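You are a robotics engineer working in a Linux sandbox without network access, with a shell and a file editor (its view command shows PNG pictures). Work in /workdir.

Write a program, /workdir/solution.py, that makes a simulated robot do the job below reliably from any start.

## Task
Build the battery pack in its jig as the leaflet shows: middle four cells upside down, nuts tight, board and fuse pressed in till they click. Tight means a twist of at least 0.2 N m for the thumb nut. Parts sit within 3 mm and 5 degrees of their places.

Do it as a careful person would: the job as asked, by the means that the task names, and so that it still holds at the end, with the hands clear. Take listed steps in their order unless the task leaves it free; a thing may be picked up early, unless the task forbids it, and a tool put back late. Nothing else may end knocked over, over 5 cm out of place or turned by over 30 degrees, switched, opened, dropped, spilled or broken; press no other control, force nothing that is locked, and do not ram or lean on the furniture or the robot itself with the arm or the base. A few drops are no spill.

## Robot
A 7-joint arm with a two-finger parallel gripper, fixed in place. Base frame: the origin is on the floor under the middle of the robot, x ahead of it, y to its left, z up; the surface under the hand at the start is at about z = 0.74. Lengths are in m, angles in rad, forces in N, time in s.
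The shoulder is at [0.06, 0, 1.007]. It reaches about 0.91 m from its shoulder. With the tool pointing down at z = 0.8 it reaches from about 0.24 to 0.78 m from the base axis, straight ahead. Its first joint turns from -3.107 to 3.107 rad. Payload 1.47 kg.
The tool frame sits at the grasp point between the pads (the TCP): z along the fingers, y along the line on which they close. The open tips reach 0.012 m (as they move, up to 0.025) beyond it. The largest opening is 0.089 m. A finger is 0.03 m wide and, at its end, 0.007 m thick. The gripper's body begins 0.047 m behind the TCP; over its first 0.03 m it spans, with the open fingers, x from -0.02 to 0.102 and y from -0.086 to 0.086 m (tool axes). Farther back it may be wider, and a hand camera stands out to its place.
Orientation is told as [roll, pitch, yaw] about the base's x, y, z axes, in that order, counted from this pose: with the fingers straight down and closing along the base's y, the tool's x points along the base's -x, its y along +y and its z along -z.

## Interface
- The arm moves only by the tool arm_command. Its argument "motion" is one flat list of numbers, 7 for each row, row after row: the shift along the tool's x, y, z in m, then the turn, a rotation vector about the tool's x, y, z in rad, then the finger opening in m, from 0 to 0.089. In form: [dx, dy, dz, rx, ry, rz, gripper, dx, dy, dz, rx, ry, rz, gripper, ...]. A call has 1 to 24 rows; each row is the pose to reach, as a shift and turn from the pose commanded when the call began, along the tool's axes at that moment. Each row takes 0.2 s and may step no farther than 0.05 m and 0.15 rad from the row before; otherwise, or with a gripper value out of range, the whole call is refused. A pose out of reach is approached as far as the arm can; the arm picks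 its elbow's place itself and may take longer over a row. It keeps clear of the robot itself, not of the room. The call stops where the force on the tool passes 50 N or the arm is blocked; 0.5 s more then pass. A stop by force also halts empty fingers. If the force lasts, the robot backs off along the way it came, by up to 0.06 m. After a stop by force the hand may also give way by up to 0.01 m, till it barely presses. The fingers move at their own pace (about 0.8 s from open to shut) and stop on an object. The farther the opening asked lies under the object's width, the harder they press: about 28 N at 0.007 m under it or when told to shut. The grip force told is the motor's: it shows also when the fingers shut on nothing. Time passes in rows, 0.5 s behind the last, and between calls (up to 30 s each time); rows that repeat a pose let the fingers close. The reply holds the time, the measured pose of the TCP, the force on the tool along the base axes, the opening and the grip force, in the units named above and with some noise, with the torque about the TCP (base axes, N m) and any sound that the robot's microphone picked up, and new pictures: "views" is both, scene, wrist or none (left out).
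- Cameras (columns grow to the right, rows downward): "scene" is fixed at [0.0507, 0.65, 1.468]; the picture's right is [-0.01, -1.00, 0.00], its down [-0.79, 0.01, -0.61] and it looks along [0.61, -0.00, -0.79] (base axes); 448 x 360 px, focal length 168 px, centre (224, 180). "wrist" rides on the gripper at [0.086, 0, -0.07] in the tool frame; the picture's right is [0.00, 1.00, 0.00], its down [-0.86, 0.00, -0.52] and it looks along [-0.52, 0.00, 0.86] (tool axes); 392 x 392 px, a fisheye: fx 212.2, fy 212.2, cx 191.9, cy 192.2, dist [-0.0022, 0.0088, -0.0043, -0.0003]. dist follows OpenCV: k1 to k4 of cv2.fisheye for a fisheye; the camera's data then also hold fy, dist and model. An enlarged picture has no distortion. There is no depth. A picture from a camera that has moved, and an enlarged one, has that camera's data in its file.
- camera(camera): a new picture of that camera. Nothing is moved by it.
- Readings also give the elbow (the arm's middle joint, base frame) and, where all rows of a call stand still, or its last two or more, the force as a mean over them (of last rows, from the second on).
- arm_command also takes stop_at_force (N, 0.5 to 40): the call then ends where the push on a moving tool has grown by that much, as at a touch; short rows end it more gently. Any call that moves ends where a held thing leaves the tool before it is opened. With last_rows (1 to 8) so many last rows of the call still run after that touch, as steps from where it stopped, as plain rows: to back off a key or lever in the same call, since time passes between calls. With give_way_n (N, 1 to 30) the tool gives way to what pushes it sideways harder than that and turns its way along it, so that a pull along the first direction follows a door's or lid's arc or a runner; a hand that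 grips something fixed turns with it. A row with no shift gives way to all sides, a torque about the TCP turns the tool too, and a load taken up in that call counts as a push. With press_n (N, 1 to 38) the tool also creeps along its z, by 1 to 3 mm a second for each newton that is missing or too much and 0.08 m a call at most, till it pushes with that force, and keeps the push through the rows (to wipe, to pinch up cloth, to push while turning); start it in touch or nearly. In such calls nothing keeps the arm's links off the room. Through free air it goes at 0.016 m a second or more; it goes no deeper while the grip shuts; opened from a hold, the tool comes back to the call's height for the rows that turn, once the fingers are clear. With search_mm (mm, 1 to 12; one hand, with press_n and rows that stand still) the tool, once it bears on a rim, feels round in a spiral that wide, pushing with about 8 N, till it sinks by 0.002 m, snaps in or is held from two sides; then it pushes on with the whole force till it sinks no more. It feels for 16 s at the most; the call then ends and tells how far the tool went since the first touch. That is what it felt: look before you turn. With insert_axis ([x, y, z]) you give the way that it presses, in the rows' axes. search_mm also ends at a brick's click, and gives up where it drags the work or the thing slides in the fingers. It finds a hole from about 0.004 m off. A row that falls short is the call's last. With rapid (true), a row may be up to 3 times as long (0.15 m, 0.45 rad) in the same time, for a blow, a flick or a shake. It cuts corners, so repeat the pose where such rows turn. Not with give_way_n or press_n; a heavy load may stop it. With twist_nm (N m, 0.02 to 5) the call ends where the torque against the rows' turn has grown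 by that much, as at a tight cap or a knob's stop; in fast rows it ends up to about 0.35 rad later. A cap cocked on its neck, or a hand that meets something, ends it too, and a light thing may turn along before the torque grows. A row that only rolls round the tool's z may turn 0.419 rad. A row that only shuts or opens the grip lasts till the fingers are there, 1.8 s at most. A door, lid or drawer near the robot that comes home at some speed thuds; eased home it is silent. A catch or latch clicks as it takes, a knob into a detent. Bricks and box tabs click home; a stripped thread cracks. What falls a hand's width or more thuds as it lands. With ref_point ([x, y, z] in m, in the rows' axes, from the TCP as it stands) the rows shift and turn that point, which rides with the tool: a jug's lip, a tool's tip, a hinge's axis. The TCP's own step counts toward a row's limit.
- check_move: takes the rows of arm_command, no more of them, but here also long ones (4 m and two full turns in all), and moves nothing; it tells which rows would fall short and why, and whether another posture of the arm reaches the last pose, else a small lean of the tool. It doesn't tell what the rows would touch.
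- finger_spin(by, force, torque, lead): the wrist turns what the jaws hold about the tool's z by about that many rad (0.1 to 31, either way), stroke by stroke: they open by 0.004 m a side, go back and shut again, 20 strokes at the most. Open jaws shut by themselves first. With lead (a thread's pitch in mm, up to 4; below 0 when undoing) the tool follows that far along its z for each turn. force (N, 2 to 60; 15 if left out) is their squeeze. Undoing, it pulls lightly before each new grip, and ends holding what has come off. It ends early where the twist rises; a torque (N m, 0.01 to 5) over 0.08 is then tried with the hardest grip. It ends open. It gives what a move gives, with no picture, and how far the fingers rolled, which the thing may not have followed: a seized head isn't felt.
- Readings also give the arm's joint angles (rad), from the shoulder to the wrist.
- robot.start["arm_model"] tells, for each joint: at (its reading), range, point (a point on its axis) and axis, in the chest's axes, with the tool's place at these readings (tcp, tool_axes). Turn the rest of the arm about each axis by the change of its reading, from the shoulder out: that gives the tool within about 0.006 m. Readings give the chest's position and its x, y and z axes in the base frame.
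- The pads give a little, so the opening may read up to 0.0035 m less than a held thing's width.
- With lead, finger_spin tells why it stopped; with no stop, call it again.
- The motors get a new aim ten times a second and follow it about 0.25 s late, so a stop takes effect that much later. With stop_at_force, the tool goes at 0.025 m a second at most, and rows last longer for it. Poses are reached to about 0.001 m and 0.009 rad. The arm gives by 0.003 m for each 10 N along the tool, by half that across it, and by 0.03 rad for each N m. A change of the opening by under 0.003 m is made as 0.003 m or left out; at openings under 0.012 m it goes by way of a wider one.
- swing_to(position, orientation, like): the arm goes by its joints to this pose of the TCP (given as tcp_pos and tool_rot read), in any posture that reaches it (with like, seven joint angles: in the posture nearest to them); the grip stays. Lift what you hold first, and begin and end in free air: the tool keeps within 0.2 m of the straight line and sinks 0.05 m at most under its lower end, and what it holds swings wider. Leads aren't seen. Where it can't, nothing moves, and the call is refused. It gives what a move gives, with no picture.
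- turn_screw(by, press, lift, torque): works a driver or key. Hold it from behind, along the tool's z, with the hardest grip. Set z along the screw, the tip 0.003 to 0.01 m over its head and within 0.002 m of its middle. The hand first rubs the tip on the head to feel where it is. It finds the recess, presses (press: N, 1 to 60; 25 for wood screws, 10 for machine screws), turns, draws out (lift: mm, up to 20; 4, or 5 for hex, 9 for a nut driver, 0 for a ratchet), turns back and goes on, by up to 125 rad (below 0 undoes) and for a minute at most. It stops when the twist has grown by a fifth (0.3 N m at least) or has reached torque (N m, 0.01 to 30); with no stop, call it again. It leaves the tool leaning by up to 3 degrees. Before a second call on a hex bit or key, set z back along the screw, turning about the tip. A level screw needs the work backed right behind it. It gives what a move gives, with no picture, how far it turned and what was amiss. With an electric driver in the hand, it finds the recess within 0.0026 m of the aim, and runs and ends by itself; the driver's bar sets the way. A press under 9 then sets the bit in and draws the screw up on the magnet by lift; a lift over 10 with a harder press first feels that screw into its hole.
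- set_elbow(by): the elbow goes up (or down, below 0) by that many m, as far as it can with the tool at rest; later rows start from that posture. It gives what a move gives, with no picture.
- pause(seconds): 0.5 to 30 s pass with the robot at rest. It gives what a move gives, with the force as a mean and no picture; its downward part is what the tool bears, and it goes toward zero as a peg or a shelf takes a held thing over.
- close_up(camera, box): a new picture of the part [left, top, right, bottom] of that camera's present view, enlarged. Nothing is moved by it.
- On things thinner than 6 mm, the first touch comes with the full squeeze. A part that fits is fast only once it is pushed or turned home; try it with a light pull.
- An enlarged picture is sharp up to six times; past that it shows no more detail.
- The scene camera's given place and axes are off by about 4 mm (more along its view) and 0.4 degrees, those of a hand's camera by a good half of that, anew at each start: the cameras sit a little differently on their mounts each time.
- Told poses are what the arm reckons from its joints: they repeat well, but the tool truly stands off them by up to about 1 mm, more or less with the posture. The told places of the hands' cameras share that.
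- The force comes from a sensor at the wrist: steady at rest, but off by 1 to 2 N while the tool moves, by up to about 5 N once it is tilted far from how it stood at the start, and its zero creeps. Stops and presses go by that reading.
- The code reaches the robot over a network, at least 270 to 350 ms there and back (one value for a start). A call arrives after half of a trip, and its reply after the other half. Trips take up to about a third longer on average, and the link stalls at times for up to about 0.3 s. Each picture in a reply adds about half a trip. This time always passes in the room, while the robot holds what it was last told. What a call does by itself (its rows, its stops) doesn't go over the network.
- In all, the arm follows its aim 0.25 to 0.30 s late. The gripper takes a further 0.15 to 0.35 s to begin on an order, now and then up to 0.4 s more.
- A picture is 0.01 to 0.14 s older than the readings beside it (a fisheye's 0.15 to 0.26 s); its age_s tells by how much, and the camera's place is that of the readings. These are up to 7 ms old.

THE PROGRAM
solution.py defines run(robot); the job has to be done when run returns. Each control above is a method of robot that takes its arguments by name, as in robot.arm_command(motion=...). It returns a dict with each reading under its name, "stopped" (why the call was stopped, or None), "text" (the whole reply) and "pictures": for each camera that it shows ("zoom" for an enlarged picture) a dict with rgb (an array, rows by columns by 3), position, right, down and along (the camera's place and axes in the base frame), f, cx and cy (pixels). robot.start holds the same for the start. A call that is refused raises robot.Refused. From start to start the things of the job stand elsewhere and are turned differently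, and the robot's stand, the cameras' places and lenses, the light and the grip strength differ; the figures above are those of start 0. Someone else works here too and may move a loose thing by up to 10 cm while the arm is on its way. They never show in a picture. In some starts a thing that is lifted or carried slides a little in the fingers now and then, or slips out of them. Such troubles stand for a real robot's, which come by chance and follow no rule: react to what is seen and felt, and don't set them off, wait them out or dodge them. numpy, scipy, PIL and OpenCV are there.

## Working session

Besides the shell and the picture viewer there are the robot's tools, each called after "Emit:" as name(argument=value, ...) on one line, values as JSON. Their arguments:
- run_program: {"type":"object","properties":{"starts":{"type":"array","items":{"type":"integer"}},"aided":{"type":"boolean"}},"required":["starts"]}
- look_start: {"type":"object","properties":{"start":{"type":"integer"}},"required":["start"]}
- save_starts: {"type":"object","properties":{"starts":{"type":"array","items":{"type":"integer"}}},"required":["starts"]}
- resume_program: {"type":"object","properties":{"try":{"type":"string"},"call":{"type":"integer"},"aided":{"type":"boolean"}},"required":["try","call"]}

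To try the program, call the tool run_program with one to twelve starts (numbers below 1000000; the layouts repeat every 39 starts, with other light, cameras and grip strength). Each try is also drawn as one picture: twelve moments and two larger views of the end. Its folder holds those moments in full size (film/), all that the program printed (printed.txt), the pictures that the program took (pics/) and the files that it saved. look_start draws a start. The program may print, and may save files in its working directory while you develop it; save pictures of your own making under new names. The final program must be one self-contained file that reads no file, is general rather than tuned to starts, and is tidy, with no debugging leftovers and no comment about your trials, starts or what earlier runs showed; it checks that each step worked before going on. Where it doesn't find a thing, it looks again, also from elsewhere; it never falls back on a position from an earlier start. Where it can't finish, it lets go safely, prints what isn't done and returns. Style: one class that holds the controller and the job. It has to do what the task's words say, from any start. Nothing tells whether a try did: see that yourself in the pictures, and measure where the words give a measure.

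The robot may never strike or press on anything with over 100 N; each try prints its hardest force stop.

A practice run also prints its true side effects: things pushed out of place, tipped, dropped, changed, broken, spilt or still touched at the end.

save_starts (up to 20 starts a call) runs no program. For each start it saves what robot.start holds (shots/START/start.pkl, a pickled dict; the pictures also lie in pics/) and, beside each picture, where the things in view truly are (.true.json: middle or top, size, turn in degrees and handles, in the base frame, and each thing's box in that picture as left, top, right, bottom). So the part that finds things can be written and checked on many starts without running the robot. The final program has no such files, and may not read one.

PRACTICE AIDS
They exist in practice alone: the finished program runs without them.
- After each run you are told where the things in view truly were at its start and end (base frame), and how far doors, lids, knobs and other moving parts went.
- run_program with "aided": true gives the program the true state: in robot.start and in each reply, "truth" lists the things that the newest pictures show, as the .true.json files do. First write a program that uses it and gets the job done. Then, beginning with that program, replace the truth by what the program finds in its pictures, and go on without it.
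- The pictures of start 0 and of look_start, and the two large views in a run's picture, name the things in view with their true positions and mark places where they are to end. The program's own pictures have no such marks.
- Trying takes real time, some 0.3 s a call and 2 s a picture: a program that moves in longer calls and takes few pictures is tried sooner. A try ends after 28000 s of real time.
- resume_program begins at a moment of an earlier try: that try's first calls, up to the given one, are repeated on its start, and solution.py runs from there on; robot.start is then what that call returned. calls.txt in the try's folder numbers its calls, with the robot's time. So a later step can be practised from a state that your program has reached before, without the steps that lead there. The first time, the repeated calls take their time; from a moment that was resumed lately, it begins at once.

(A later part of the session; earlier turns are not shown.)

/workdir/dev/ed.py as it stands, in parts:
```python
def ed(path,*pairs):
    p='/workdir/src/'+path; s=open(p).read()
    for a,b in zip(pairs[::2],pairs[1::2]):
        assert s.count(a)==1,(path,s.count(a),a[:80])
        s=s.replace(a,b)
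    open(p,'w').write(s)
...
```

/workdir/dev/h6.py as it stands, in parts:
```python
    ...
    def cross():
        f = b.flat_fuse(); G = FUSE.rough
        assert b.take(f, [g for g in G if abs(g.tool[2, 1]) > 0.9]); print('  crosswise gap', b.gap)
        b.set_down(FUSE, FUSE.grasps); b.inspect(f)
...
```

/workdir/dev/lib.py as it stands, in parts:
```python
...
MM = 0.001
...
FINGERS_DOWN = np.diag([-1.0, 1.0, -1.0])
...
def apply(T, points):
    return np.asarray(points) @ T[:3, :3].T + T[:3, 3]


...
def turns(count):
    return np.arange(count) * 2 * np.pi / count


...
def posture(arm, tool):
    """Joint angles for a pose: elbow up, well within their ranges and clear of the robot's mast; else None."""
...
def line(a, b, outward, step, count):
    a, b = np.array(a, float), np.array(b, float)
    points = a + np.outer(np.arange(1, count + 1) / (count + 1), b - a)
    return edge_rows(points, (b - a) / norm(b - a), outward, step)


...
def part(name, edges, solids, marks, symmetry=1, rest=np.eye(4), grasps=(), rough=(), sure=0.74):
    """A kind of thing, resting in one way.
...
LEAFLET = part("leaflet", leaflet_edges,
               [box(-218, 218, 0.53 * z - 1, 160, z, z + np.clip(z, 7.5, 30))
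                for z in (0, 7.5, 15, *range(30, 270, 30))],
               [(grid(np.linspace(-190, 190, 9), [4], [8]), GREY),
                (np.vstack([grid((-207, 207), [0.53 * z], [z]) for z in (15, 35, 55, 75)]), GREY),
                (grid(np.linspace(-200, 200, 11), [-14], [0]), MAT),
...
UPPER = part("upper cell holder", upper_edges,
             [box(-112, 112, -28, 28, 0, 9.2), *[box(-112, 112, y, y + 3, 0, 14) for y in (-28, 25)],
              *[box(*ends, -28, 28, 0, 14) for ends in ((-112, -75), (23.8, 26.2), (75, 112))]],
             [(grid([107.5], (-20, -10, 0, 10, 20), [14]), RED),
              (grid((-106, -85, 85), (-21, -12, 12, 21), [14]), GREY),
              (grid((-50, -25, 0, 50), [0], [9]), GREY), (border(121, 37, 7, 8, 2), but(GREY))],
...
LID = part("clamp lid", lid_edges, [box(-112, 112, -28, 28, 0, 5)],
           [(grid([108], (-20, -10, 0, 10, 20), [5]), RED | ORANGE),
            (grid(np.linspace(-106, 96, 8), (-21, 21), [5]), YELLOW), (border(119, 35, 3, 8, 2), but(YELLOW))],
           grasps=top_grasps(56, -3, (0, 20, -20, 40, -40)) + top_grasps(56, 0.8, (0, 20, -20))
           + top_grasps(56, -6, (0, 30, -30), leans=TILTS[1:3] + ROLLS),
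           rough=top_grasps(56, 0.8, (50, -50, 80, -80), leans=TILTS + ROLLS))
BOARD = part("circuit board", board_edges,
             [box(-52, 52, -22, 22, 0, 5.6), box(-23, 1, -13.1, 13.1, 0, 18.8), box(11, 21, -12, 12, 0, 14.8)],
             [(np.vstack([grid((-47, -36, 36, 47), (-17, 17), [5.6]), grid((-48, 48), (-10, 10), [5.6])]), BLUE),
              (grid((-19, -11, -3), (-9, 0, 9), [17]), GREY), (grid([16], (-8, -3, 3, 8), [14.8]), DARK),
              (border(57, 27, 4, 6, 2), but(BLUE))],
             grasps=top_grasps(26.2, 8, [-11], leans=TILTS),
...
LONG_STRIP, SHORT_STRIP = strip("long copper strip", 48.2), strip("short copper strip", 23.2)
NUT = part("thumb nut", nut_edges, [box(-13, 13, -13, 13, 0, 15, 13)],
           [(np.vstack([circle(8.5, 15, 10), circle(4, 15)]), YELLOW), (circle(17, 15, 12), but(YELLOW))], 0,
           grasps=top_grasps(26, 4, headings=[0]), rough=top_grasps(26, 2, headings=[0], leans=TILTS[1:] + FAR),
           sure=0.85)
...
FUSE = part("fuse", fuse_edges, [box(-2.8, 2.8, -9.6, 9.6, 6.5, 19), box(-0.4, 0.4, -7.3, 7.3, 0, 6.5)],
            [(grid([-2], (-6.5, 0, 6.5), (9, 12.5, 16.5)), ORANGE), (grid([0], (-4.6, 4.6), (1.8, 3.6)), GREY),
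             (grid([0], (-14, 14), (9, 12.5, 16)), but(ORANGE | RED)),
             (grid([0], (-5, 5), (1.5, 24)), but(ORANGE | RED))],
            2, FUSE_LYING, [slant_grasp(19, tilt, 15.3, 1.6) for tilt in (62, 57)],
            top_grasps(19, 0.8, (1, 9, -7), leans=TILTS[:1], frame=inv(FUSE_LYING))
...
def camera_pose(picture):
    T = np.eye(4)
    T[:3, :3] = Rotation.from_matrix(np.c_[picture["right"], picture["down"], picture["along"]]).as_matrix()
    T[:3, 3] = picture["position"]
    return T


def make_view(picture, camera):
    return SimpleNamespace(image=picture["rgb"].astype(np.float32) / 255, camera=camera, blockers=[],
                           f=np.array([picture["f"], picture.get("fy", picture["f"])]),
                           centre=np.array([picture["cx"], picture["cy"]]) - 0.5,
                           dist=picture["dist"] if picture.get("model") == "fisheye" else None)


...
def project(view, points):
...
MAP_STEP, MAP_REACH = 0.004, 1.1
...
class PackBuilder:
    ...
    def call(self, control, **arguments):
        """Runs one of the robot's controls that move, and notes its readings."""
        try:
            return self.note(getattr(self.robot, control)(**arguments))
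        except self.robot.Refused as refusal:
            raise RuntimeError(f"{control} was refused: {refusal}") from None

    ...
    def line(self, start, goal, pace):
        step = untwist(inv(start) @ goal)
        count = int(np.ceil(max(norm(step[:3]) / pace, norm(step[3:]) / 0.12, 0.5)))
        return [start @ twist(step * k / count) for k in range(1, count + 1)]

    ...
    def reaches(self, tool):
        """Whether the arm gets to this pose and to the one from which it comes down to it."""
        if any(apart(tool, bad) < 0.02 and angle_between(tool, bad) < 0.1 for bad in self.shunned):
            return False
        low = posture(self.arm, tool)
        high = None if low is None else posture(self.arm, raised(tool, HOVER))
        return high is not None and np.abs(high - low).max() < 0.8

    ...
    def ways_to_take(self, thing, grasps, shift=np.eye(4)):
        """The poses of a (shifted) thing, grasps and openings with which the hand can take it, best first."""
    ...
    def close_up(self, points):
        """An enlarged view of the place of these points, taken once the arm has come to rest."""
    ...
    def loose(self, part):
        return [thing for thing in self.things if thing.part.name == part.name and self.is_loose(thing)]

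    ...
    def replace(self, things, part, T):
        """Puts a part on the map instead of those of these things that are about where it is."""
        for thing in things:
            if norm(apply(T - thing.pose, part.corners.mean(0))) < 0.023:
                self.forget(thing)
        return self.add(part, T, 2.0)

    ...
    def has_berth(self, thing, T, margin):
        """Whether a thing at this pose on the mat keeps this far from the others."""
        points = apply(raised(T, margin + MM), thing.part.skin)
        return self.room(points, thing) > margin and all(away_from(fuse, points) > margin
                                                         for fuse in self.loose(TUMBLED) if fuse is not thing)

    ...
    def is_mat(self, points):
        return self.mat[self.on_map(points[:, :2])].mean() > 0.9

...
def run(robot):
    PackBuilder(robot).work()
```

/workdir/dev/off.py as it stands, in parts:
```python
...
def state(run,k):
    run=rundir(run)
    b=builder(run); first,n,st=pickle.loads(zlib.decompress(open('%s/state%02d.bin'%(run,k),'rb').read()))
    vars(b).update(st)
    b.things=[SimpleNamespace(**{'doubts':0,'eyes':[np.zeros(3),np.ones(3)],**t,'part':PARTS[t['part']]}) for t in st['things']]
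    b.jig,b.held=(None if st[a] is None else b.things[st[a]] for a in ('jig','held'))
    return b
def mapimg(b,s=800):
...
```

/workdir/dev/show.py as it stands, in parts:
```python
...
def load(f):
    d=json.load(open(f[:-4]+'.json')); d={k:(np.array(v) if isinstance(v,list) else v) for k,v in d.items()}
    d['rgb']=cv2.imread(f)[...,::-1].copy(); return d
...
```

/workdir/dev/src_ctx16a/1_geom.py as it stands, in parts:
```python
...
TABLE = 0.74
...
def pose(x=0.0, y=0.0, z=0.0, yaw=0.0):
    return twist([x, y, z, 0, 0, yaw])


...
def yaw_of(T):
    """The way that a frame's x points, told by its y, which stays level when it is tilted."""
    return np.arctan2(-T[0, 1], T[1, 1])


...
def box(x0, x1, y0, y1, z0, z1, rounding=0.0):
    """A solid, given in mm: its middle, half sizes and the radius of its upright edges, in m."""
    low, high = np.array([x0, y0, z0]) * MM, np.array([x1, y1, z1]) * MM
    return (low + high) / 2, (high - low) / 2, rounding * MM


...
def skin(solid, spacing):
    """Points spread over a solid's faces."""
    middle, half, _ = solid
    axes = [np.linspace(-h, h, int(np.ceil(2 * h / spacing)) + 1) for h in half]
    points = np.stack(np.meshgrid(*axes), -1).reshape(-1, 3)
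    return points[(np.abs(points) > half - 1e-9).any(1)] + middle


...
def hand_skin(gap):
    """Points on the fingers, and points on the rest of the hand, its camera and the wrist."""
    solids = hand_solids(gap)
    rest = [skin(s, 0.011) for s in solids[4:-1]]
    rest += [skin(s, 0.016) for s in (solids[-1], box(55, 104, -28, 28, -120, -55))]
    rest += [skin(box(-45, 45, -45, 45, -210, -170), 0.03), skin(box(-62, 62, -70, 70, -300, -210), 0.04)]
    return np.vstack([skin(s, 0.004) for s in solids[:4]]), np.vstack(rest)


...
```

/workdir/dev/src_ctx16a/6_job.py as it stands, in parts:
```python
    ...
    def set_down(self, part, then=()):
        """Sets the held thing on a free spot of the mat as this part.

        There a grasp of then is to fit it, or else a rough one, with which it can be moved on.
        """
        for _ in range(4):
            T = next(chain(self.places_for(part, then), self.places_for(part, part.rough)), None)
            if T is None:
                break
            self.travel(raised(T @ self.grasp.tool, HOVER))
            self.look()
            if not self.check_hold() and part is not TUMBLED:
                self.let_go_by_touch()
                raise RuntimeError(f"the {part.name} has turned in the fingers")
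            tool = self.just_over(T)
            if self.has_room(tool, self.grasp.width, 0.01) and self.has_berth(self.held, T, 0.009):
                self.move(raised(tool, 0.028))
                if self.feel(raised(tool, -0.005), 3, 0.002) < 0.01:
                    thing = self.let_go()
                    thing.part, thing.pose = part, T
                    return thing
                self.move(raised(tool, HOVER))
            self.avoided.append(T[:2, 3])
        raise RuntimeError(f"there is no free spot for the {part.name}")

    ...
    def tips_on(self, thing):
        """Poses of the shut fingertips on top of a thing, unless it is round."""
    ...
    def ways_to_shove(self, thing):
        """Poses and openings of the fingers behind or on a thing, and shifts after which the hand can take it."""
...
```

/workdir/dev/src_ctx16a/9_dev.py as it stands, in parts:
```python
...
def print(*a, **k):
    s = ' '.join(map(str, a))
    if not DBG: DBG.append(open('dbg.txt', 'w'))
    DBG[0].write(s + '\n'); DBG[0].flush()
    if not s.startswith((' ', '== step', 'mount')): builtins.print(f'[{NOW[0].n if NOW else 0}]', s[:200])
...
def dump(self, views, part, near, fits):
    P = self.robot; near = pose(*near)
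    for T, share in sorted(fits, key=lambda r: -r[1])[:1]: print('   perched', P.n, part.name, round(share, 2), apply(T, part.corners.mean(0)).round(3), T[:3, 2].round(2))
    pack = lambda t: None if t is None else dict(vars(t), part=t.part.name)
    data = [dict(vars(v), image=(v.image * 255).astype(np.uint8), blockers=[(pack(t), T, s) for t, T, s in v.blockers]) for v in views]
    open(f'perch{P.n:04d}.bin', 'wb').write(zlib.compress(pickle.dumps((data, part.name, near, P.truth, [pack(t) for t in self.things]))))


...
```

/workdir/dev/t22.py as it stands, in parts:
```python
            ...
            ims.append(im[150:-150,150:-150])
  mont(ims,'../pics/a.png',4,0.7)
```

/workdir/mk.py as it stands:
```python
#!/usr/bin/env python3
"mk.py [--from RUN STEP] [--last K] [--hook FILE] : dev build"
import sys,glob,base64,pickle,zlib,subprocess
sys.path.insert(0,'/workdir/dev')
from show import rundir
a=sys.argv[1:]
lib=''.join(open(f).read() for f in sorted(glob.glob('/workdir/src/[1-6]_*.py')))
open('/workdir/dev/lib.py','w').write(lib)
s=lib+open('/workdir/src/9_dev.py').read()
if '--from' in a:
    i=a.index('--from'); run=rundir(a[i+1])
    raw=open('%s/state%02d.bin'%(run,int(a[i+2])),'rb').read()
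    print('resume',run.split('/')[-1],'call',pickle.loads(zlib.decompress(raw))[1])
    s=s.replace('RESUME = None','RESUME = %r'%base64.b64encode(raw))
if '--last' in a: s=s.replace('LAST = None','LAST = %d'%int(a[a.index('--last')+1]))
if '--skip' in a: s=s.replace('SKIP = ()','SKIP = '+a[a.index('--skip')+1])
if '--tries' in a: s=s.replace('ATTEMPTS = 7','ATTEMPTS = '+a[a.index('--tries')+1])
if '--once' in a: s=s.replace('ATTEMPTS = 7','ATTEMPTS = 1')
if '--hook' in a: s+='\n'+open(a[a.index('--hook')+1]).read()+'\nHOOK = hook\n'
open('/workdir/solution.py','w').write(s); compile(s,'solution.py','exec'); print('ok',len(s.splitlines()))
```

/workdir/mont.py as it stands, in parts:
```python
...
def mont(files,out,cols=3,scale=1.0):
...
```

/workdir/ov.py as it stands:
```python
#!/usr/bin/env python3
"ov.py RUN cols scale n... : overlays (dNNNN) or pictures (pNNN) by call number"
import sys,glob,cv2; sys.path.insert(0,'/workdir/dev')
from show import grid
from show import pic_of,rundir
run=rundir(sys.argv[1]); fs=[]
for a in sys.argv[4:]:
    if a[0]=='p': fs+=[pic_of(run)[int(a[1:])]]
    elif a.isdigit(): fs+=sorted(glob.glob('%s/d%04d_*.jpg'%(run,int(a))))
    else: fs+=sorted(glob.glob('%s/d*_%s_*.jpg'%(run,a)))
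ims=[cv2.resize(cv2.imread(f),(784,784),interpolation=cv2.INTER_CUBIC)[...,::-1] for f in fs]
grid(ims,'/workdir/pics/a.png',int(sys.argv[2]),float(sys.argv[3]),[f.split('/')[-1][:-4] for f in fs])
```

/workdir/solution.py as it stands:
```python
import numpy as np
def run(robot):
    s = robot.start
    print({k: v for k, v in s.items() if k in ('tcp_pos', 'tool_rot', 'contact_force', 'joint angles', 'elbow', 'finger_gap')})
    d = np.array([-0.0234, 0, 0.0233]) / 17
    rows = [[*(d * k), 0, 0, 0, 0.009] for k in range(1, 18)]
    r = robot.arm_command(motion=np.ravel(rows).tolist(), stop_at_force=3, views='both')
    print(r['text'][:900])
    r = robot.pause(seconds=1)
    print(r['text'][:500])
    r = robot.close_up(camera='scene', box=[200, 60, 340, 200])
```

View /workdir/pics/a.png

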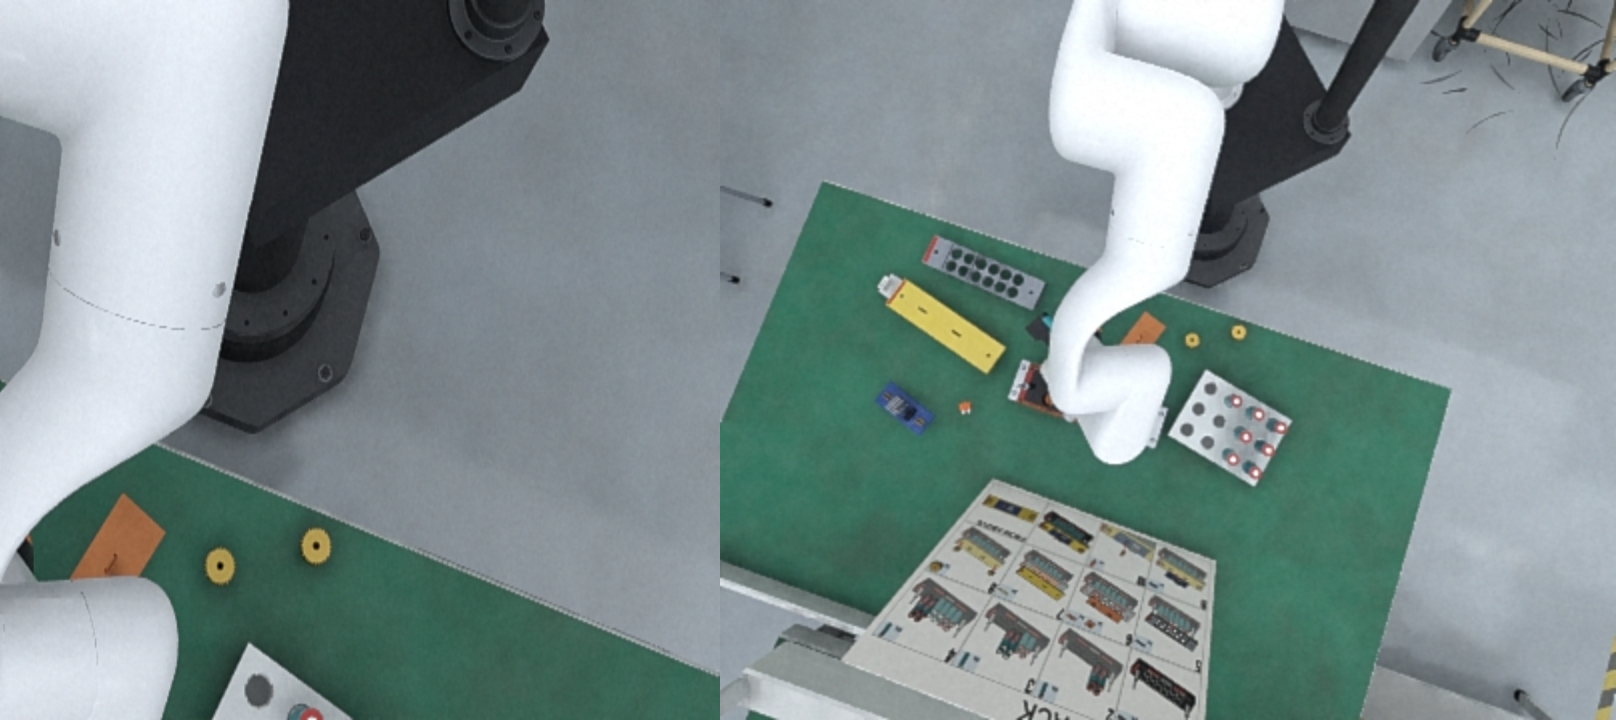

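```bash
cd /workdir && cat > dev/h_side.py <<'EOF'
def hook(b):
    sc = b.robot.start['pictures']['scene']
    eye = np.array(sc['position']); view = make_view(sc, camera_pose(sc))
    out = []
    for place in ([0.30, 0.50, 1.05],):
        for k, (sign) in enumerate((1, -1, 0)):
            mid = np.array(place) + [0, 0, 0.08]
            y = (mid - eye) / norm(mid - eye)
            best = None
            for a in turns(72):
                z = np.cross(y, [0, 0, 1]); z /= norm(z); z = Rotation.from_rotvec(y * a).apply(z)
                R = np.c_[np.cross(y * sign, z), y * sign, z] if sign else np.c_[y, np.cross(z, y), z]
                T = np.eye(4); T[:3, :3] = R; T[:3, 3] = mid + 0.11 * z
                j = posture(b.arm, T)
                if j is not None and (best is None or z[2] < best[2, 2]): best = T
            if best is None: print('none', sign); continue
            j = posture(b.arm, best)
            ang = Rotation.from_matrix(best[:3, :3] @ FINGERS_DOWN).as_euler("xyz")
            b.call('swing_to', position=best[:3, 3].tolist(), orientation=ang.tolist(), like=j.tolist())
            b.call('pause', seconds=0.5)
            p = project(view, apply(b.tool, [[0, 0, -0.11]]))[0]
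            r = b.robot.close_up(camera='scene', box=[int(v) for v in (p[0] - 70, p[1] - 56, p[0] + 70, p[1] + 56)])
            out.append((b.tool, b.gap, r['pictures']['zoom']))
    pickle.dump(out, open('side.pkl', 'wb'))
EOF
./mk.py --hook dev/h_side.py
```

```text
ok 2473
```

Emit:
run_program(starts=[0], aided=true)

```text
start 0: the program ran to its end; ended at 17 s after 9 calls; force stops 0; side effects: none; picture: runs/070_start0/film.png
truly, at the start (base frame, m): round cell middle [0.093, 0.596, 0.779], turned -106.0 degrees; round cell middle [0.127, 0.572, 0.779], turned -59.0 degrees; round cell middle [0.162, 0.547, 0.779], turned -12.0 degrees; round cell middle [0.196, 0.522, 0.779], turned -105.0 degrees; round cell middle [0.118, 0.63, 0.779], turned -58.0 degrees; round cell middle [0.152, 0.606, 0.779], turned -11.0 degrees; round cell middle [0.186, 0.581, 0.779], turned -104.0 degrees; round cell middle [0.22, 0.556, 0.779], turned -57.0 degrees; round cell middle [0.143, 0.664, 0.779], turned -10.0 degrees; round cell middle [0.177, 0.64, 0.779], turned -103.0 degrees; round cell middle [0.211, 0.615, 0.779], turned -56.0 degrees; round cell middle [0.245, 0.59, 0.779], turned -9.0 degrees; upper cell holder middle [0.539, 0.018, 0.747], turned 132.0 degrees; long copper strip middle [0.378, 0.516, 0.75], turned 134.0 degrees; short copper strip middle [0.393, 0.2, 0.75], turned -179.0 degrees; clamp lid middle [0.566, 0.155, 0.76], turned -38.0 degrees
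truly, at the end (base frame, m): round cell middle [0.093, 0.596, 0.779], turned -106.0 degrees; round cell middle [0.127, 0.572, 0.779], turned -59.0 degrees; round cell middle [0.162, 0.547, 0.779], turned -12.0 degrees; round cell middle [0.196, 0.522, 0.779], turned -105.0 degrees; round cell middle [0.118, 0.63, 0.779], turned -58.0 degrees; round cell middle [0.152, 0.606, 0.779], turned -11.0 degrees; round cell middle [0.186, 0.581, 0.779], turned -104.0 degrees; round cell middle [0.22, 0.556, 0.779], turned -57.0 degrees; round cell middle [0.143, 0.664, 0.779], turned -10.0 degrees; round cell middle [0.177, 0.64, 0.779], turned -103.0 degrees; round cell middle [0.211, 0.615, 0.779], turned -56.0 degrees; round cell middle [0.245, 0.59, 0.779], turned -9.0 degrees; upper cell holder middle [0.539, 0.018, 0.747], turned 132.0 degrees; long copper strip middle [0.378, 0.516, 0.75], turned 134.0 degrees; short copper strip middle [0.393, 0.2, 0.75], turned -179.0 degrees; clamp lid middle [0.566, 0.155, 0.76], turned -38.0 degrees
```

```bash
cd /workdir/dev && cat > t_side.py <<'EOF'
from lib import *
import pickle
from show import grid as G
out=pickle.load(open('../runs/070_start0/side.pkl','rb')); ims=[]
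for T,gap,pic in out:
    v=make_view(pic,camera_pose(pic)); im=cv2.resize(pic['rgb'],None,fx=2,fy=2,interpolation=cv2.INTER_CUBIC)
    def seg(a,b,c):
        p=project(v,apply(T,np.array([a,b])*MM))*2+1; cv2.line(im,tuple(int(x) for x in p[0]),tuple(int(x) for x in p[1]),c,1)
    side=abs((T[:3,1]@camera_pose(pic)[:3,2]))>0.7
    for u in (-80,-60,-40,-20,0,20,40,60,80,100):
        a=(lambda z:(u,0,z)) if side else (lambda z:(0,u,z))
        seg(a(20),a(-260),(255,0,0) if u==0 else (255,160,0))
        p=project(v,apply(T,np.array([a(25)])*MM))[0]*2; cv2.putText(im,str(u),(int(p[0])-10,int(p[1])),0,0.4,(255,0,255),1)
    for z in range(0,-261,-40):
        a=(lambda u:(u,0,z)) if side else (lambda u:(0,u,z))
        seg(a(-80),a(100),(0,120,255))
        p=project(v,apply(T,np.array([a(-90)])*MM))[0]*2; cv2.putText(im,str(z),(int(p[0])-10,int(p[1])),0,0.4,(255,0,255),1)
    ims.append(im)
G(ims,'../pics/a.png',2,0.9)
EOF
python3 t_side.py
```

```text
(no output)
```

View /workdir/pics/a.png

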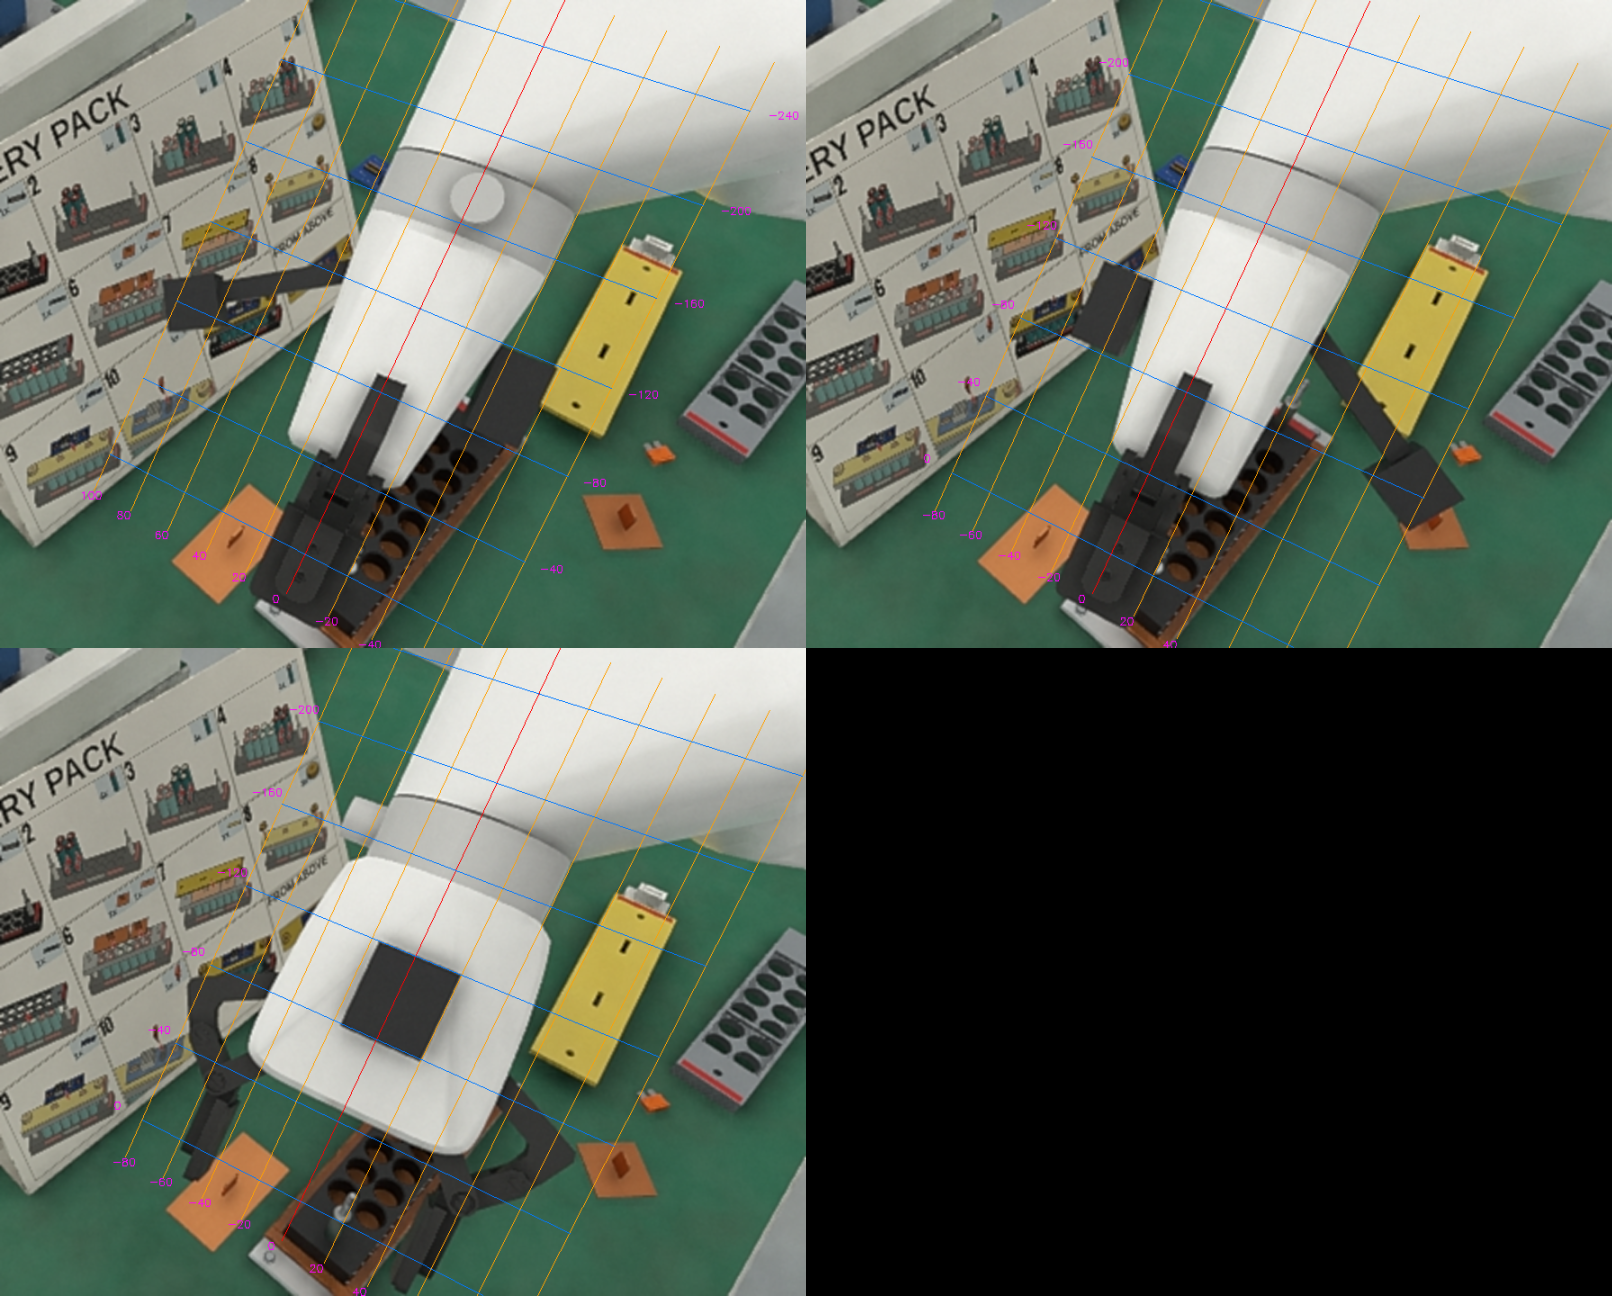

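```bash
cd /workdir && tail -n 75 runs/067_start225/calls.txt | awk '{printf "%s:%s:%s ", $1,$2,$4}'; echo; cat dev/ed.py; cat dev/t_spots.py | head -30; cat dev/base.py | head -40
```

```text
556:1354.5:arm_command 557:1356.3:arm_command 558:1358.0:arm_command 559:1359.3:arm_command 560:1360.9:arm_command 561:1362.8:arm_command 562:1363.2:camera 563:1365.1:arm_command 564:1365.5:camera 565:1369.4:swing_to 566:1369.7:camera 567:1374.6:swing_to 568:1375.0:camera 569:1379.5:swing_to 570:1380.9:arm_command 571:1381.3:camera 572:1383.4:pause 573:1383.8:close_up 574:1385.4:arm_command 575:1385.7:camera 576:1387.9:pause 577:1388.2:close_up 578:1398.4:arm_command 579:1398.8:camera 580:1401.4:arm_command 581:1401.8:camera 582:1403.9:pause 583:1404.2:close_up 584:1405.8:arm_command 585:1406.1:camera 586:1408.2:pause 587:1408.7:close_up 588:1419.2:arm_command 589:1419.5:camera 590:1422.0:arm_command 591:1422.5:camera 592:1424.6:pause 593:1425.0:close_up 594:1426.5:arm_command 595:1426.8:camera 596:1428.8:pause 597:1429.2:close_up 598:1439.2:arm_command 599:1439.5:camera 600:1442.0:arm_command 601:1442.4:camera 602:1444.5:pause 603:1444.8:close_up 604:1446.3:arm_command 605:1446.7:camera 606:1448.9:pause 607:1449.2:close_up 608:1459.0:arm_command 609:1459.3:camera 610:1461.7:arm_command 611:1462.0:camera 612:1464.2:pause 613:1464.6:close_up 614:1466.2:arm_command 615:1466.5:camera 616:1468.9:pause 617:1469.2:close_up 618:1480.1:arm_command 619:1480.4:camera 620:1482.8:arm_command 621:1483.2:camera 622:1485.5:pause 623:1485.9:close_up 624:1487.5:arm_command 625:1487.8:camera 626:1490.0:pause 627:1490.3:close_up 628:1501.2:arm_command 629:1501.5:camera 630:1503.8:arm_command 
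def ed(path,*pairs):
    p='/workdir/src/'+path; s=open(p).read()
    for a,b in zip(pairs[::2],pairs[1::2]):
        assert s.count(a)==1,(path,s.count(a),a[:80])
        s=s.replace(a,b)
    open(p,'w').write(s)
def rep(path,start,end,new):
    "replace from start up to (not including) end"
    p='/workdir/src/'+path; s=open(p).read()
    assert s.count(start)==1,(path,s.count(start),start)
    a=s.index(start); b=s.index(end,a+1) if end else len(s)
    open(p,'w').write(s[:a]+new+s[b:])
from off import *
import multiprocessing as mp
def one(run):
    b=state(run,5)
    cell=b.loose(CELL)[0]
    b.held,b.grasp,b.gap=cell,PLUS_END[0],0.021
    im,px=mapimg(b)
    free=b.mat.astype(np.uint8)
    t0=time.time(); n=0
    for spot in np.argwhere(b.mat[::5,::5])*5*MAP_STEP-MAP_REACH:
        r=norm(spot-b.arm.points[0,:2])
        if not 0.25<r<0.8: continue
        for yaw in turns(12):
            T=pose(*spot,TABLE,yaw)@LYING_CELL.rest
            tools=[b.just_over(T),T@MINUS_END[0].tool]
            if b.is_mat(apply(T,CELL.skin)) and b.has_berth(cell,T,0.012) and all(b.has_room(t,0.021,SPARE+0.002) for t in tools) and all(b.reaches(t) for t in tools):
                n+=1
                cv2.line(im,px(spot),px(spot+0.009*np.array([np.cos(yaw),np.sin(yaw)])),(255,255,0))
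    print(run,n,time.time()-t0)
    return im[60:900,40:880]
if __name__=='__main__':
    runs=sys.argv[1:]
    with mp.Pool(2) as p: ims=p.map(one,runs)
    mont(ims,'/workdir/pics/a.png',2,0.9,runs)
import numpy as np, cv2, pickle
from scipy.spatial.transform import Rotation as Rot
R0=np.diag([-1.,1.,-1.])
def Rz(a): return Rot.from_rotvec([0,0,a]).as_matrix()
def Ry(a): return Rot.from_rotvec([0,a,0]).as_matrix()
def wrap(a): return (a+np.pi)%(2*np.pi)-np.pi
def ori(head,tilt=0.):
    "head: azimuth of tool x (camera side); tilt>0: camera side up"
    return Rz(head+np.pi)@R0@Ry(tilt)
CAM=np.array([0.086,0,-0.07]); ALONG=np.array([-0.5176,0,0.8556])
def project(pic,P):
    d=np.asarray(P,float)-pic['position']
    x,y,z=d@pic['right'],d@pic['down'],d@pic['along']
    if pic.get('model')=='fisheye':
        r=np.hypot(x,y)+1e-12; th=np.arctan2(r,z); k=pic['dist']; t2=th*th
        s=th*(1+t2*(k[0]+t2*(k[1]+t2*(k[2]+t2*k[3]))))/r
        return np.stack([pic['cx']-.5+pic['f']*x*s,pic['cy']-.5+pic['fy']*y*s],-1)
    return np.stack([pic['cx']-.5+pic['f']*x/z,pic['cy']-.5+pic['f']*y/z],-1)
def ray(pic,uv):
    uv=np.asarray(uv,float)+.5
    x=(uv[...,0]-pic['cx'])/pic['f']; y=(uv[...,1]-pic['cy'])/pic.get('fy',pic['f'])
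    if pic.get('model')=='fisheye':
        td=np.hypot(x,y)+1e-12; th=td.copy(); k=pic['dist']
        for _ in range(6):
            t2=th*th; th=td/(1+t2*(k[0]+t2*(k[1]+t2*(k[2]+t2*k[3]))))
        x,y,z=x/td*np.sin(th),y/td*np.sin(th),np.cos(th)
    else: z=np.ones_like(x)
    d=x[...,None]*pic['right']+y[...,None]*pic['down']+z[...,None]*pic['along']
    return d/np.linalg.norm(d,axis=-1,keepdims=True)
def on_plane(pic,uv,z):
    d=ray(pic,uv); return pic['position']+d*((z-pic['position'][2])/d[...,2])[...,None]
class Arm:
    def __init__(s,robot):
        s.robot=robot; s.log=[]; s.take(robot.start); s.grip=0.089
    def take(s,r):
        s.r=r
        if 'tcp_pos' in r:
            s.p=np.array(r['tcp_pos']); s.R=Rot.from_euler('xyz',r['tool_rot']).as_matrix()@R0
            s.q=np.array(r['joint angles'])
        return r
```

```bash
cd /workdir && cat dev/off.py; sed -n 540,556p runs/067_start225/calls.txt | tr '\n' ';'; ./ov.py 67.225 4 0.42 p551 p553 p562 p564 p568 p571 p573 p577 2>&1 | tail -1
```

```text
import sys,pickle,time,glob,re; sys.path.insert(0,'/workdir/dev')
import lib
from lib import *
from show import grid as mont, load, pic_of
np.set_printoptions(suppress=True,linewidth=200,precision=3)
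from show import rundir
class Fake:
    Refused=KeyError
    def __init__(s,start): s.start=start
def builder(run):
    st=int(run.split('start')[-1])%39%20
    start=pickle.load(open('/workdir/shots/%d/start.pkl'%st,'rb'))
    b=PackBuilder(Fake(start)); b.debug=lambda *a,**k:None; b.trace_=lambda tag,t:print('   ',tag,t.part.name,round(t.score,2),t.pose[:3,3].round(3))
    return b
def planimg(plan):
    cols={0:(0,0,0),MAT:(60,130,90),GREY:(200,200,200),DARK:(50,50,50),RED:(255,0,0),ORANGE:(255,140,0),YELLOW:(255,255,0),BLUE:(0,0,255),TEAL:(0,220,220),OTHER:(255,0,255)}
    im=np.zeros(plan.shape+(3,),np.uint8)
    for k,c in cols.items(): im[plan==k]=c
    return im[::-1,::-1].copy()

import zlib
PARTS={p.name:p for p in SOUGHT}
def state(run,k):
    run=rundir(run)
    b=builder(run); first,n,st=pickle.loads(zlib.decompress(open('%s/state%02d.bin'%(run,k),'rb').read()))
    vars(b).update(st)
    b.things=[SimpleNamespace(**{'doubts':0,'eyes':[np.zeros(3),np.ones(3)],**t,'part':PARTS[t['part']]}) for t in st['things']]
    b.jig,b.held=(None if st[a] is None else b.things[st[a]] for a in ('jig','held'))
    return b
def mapimg(b,s=800):
    im=np.zeros((900,900,3),np.uint8)+40
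    px=lambda p:(int(700-p[1]*s),int(780-p[0]*s))
    for p in np.argwhere(b.mat)*MAP_STEP-MAP_REACH: cv2.circle(im,px(p),2,(50,110,80),-1)
    for t in b.things:
        cv2.polylines(im,[cv2.convexHull(np.array([px(p) for p in apply(t.pose,t.part.corners)]))],True,(255,255,255))
        if t.part is not CELL: cv2.putText(im,t.part.name[:6],px(t.pose[:3,3]),0,0.4,(255,255,0))
    for r in (0.33,0.62): cv2.circle(im,px((0.06,0)),int(r*s),(120,120,255))
    return im,px

def fits(run):
    f=open(rundir(run)+'/fits.pkl','rb'); out=[]
    while True:
        try: out.append(pickle.load(f))
        except EOFError: return out
def fitview(run,e):
    "view and thing of a recorded fit"
    pic=load(pic_of(rundir(run))[e['n']]); view=make_view(pic,e['camera'])
    things=[SimpleNamespace(part=PARTS[p],pose=T,own=o) for p,T,o in e['things']]
    view.blockers=[(None,e['tool'],hand_solids(e['gap']))]+[(t,t.pose,t.part.solids) for t in things]
    return view,next(t for t in things if t.own)

def perch(path):
    data,part,near,truth,things=pickle.loads(zlib.decompress(open(path,'rb').read()))
    un=lambda t:None if t is None else SimpleNamespace(**{'eyes':[np.zeros(3),np.ones(3)]*(t['part']!='lying cell'),**t,'part':PARTS[t['part']]})
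    views=[SimpleNamespace(**dict(v,image=v['image'].astype(np.float32)/255,blockers=[(un(t),T,s) for t,T,s in v['blockers']])) for v in data]
    return views,PARTS[part],near,(truth['things'] if isinstance(truth,dict) else truth),[un(t) for t in things]
def crops(views,point,poses=(),part=None,half=45):
    ims=[]
    for v in views:
        u=project(v,np.array(point)).astype(int); im=cv2.resize((v.image*255).astype(np.uint8),None,fx=4,fy=4,interpolation=cv2.INTER_CUBIC)
        for T in poses:
            l,n,f=trace(v,SimpleNamespace(part=part),T,0.0005)
            for p in project(v,apply(T,l)): cv2.circle(im,(int(p[0]*4+2),int(p[1]*4+2)),1,(255,0,255),-1)
        im=np.pad(im,((400,400),(400,400),(0,0)))
        ims.append(im[400+4*(u[1]-half):400+4*(u[1]+half),400+4*(u[0]-half):400+4*(u[0]+half)])
    return ims
540 1329.2 s arm_command;541 1330.5 s pause;542 1330.9 s close_up;543 1332.9 s swing_to;544 1335.7 s swing_to;545 1337.8 s arm_command;546 1338.1 s camera;547 1340.0 s pause;548 1340.3 s close_up;549 1341.8 s arm_command;550 1343.7 s swing_to;551 1345.3 s arm_command;552 1345.7 s camera;553 1347.4 s pause;554 1347.8 s close_up;555 1349.4 s arm_command;556 1354.5 s arm_command;KeyError: 551
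```

```bash
cd /workdir && ./ov.py 67.225 4 0.42 p546 p548 p552 p554 p562 p564 p571 p573 2>&1 | tail -1
cd dev && cat > e.py <<'EOF'
from ed import *
ed('1_geom.py','''    rest += [skin(s, 0.016) for s in (solids[-1], box(55, 104, -28, 28, -120, -55))]
''','''    rest += [skin(s, 0.016) for s in (solids[-1], box(55, 104, -28, 28, -120, -55), box(-56, -38, -19, 19, -124, -78))]
''','''"""Points on the fingers, and points on the rest of the hand, its camera and the wrist."""''','''"""Points on the fingers, and on the rest of the hand, its camera, the block on its back and the wrist."""''')
ed('6_job.py','''            self.avoided.append(T[:2, 3])
''','''            self.avoided.append(apply(T, part.corners.mean(0))[:2])
''')
EOF
python3 e.py; cd ..; ./build.sh lib; cd dev; cat > t_b225.py <<'EOF'
from off import *
b=state('68.225',20)
for t in b.things:
    if not t.in_pack: print(t.part.name,t.pose[:3,3],round(np.degrees(yaw_of(t.pose))))
board=b.loose(BOARD)[0]; leaf=b.loose(LEAFLET)[0]
board.pose=pose(0.784,0.275,TABLE,np.radians(-135))
print('in leaflet frame',apply(inv(leaf.pose),apply(board.pose,board.part.corners))*1000)
print('take',len(list(b.ways_to_take(board,BOARD.grasps+BOARD.rough))))
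print('tips',len(list(b.tips_on(board))),[b.reaches(t) for t in b.tips_on(board)])
t0=time.time();print('shove',next(b.ways_to_shove(board),None),time.time()-t0)
im,px=mapimg(b); mont([im],'../pics/b.png',1,1)
EOF
python3 t_b225.py
```

```text
2473 solution.py
tray [0.223 0.593 0.74 ] 101
leaflet [0.557 0.422 0.74 ] -53
lid rest [0.603 0.109 0.758] -43
circuit board [0.798 0.223 0.74 ] -140
fuse [0.878 0.103 0.742] 165
in leaflet frame [[225.39  139.685   0.005]
 [225.39  139.684  18.805]
 [268.998 145.544   0.005]
 [268.998 145.543  18.805]
 [239.24   36.611   0.   ]
 [239.241  36.61   18.8  ]
 [282.849  42.471   0.   ]
 [282.849  42.47   18.8  ]]
take 0
tips 3 [False, False, False]
shove None 5.602346181869507
```

View /workdir/pics/a.png

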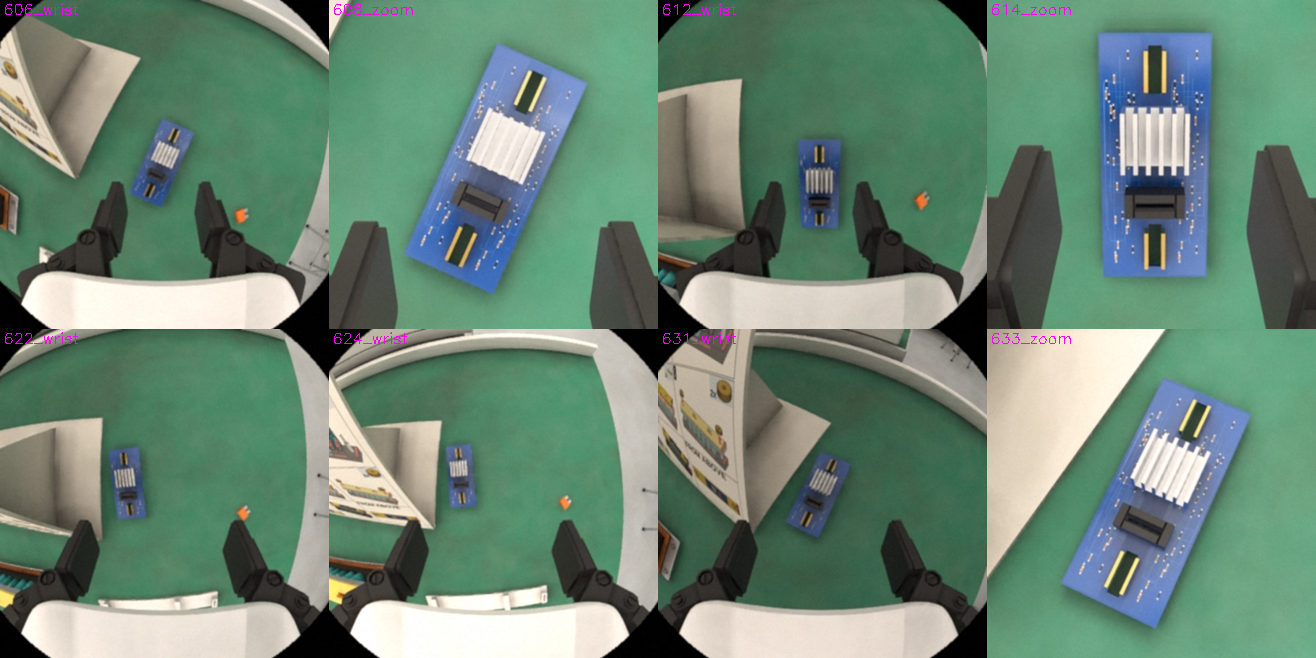

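View /workdir/pics/b.png

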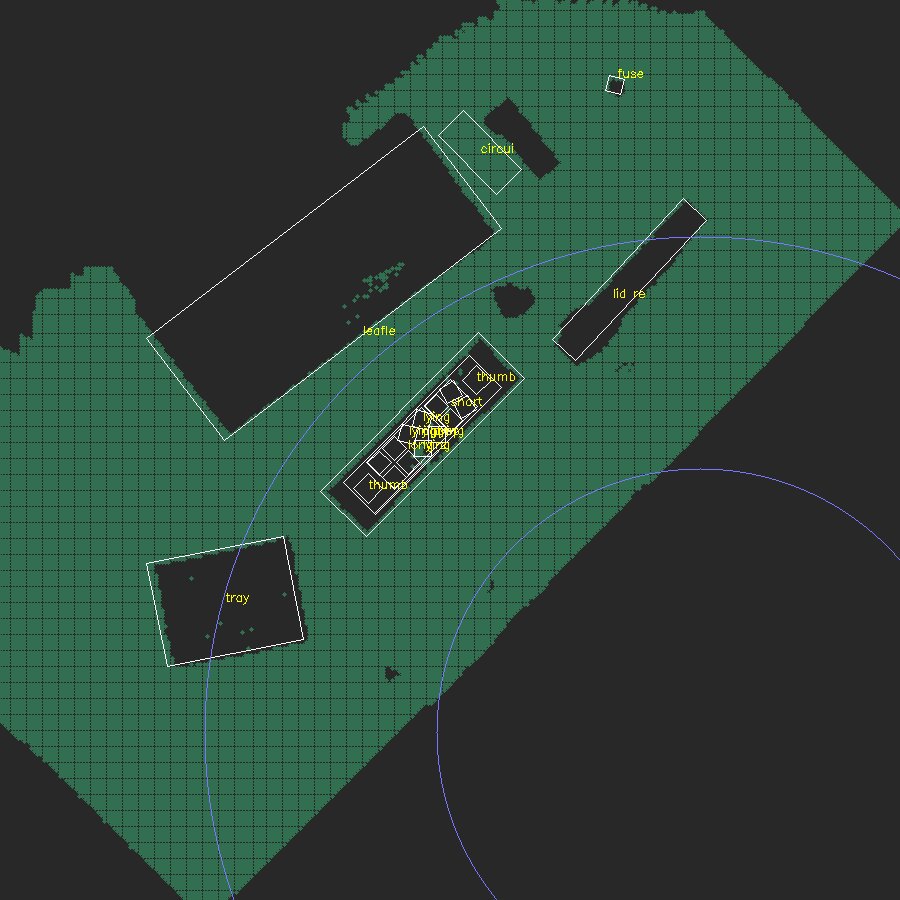

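```bash
cd /workdir && nproc && ls -d runs/0[5-6]*/state21.bin | sed 's/runs.//; s/.state21.bin//' | tr '\n' ' '; cd dev; cat > t_moved.py <<'EOF'
from off import *
import multiprocessing as mp, os
STEPS={13:UPPER,14:LONG_STRIP,15:SHORT_STRIP,16:LID,17:NUT,18:NUT,20:BOARD,21:FUSE}
def cases(run,N=14):
    rng=np.random.default_rng(int(run.split('.')[1])); out=[]
    for k,part in STEPS.items():
        try: b=state(run,k)
        except Exception: continue
        b.shunned=[]; b.avoided=[]; b.held=None
        things=[t for t in b.loose(part) if t.part is part]
        if not things: continue
        t=max(things,key=lambda t:t.score); T0=t.pose
        hull=cv2.convexHull(((apply(T0,part.corners)[:,1::-1]+MAP_REACH)/MAP_STEP).astype(np.int32))
        m=b.mat.astype(np.uint8); cv2.fillConvexPoly(m,hull,1); cv2.polylines(m,[hull],True,1,5); b.mat=m>0
        n=0
        for _ in range(200):
            a,d=rng.uniform(0,6.283),rng.uniform(0.04,0.10)
            T=pose(T0[0,3]+d*np.cos(a),T0[1,3]+d*np.sin(a),0,rng.uniform(-.2,.2))@pose(-T0[0,3],-T0[1,3])@T0
            if part is LID: T[2,3]=TABLE
            if not(b.is_mat(apply(T,part.skin)) and b.has_berth(t,T,0.005)): continue
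            t.pose=T; yield k,b,t; t.pose=T0
            n+=1
            if n>=N: break
def one(run):
    res=[]
    for k,b,t in cases(run):
        t0=time.time()
        if any(b.ways_to_take(t,t.part.grasps+t.part.rough)): r='take'
        elif any(b.ways_to_shove(t)): r='shove'
        else: r='none'
        res.append((run,k,t.part.name,r,t.pose,time.time()-t0))
    return res
if __name__=='__main__':
    seen={}
    for f in sorted(glob.glob('/workdir/runs/0[4-6]*/state21.bin')):
        d=f.split('/')[-2]; s=int(d.split('start')[1])
        if os.path.exists(f[:-6]+'13.bin'): seen[s%39]='%d.%d'%(int(d[:3]),s)
    print(len(seen),'layouts')
    with mp.Pool(os.cpu_count()) as p: res=sum(p.map(one,list(seen.values()),1),[])
    pickle.dump(res,open(sys.argv[1],'wb'))
    from collections import Counter
    for name in dict.fromkeys(r[2] for r in res): print(name,Counter(r[3] for r in res if r[2]==name),'max t',round(max(r[5] for r in res if r[2]==name),1))
EOF
time timeout 570 python3 t_moved.py moved0.pkl
```

```text
2
055_start160 055_start59 055_start60 055_start61 055_start62 055_start64 055_start65 055_start67 058_start102 058_start141 058_start63 060_start10 060_start102 060_start165 060_start21 060_start24 060_start27 060_start5 060_start6 060_start63 060_start66 060_start68 061_start141 061_start195 061_start196 061_start197 061_start198 061_start199 061_start202 061_start203 061_start206 061_start207 061_start208 061_start6 064_start211 064_start212 064_start213 064_start214 064_start215 064_start216 064_start217 064_start218 064_start219 064_start220 064_start221 064_start37 068_start225 068_start230 31 layouts
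real	9m30.009s
user	0m0.766s
sys	0m0.058s
```

```bash
cd /workdir/dev && pkill -f t_moved; sed -i 's/def cases(run,N=14)/def cases(run,N=8)/' t_moved.py && python3 - <<'EOF'
import re
s=open('t_moved.py').read()
s=s.replace("        elif any(b.ways_to_shove(t)): r='shove'\n        else: r='none'\n","        else: r='hard'\n")
open('t_moved.py','w').write(s)
EOF
time OMP_NUM_THREADS=1 OPENBLAS_NUM_THREADS=1 timeout 570 python3 t_moved.py moved0.pkl
```

```text
31 layouts
long copper strip Counter({'take': 248}) max t 0.5
short copper strip Counter({'take': 246, 'hard': 2}) max t 1.5
clamp lid Counter({'take': 229, 'hard': 16}) max t 1.5
thumb nut Counter({'take': 495, 'hard': 1}) max t 1.1
circuit board Counter({'take': 220, 'hard': 28}) max t 0.5
upper cell holder Counter({'take': 240}) max t 1.8
fuse Counter({'take': 186, 'hard': 30}) max t 0.3
real	1m0.810s
user	1m56.320s
sys	0m0.257s
```

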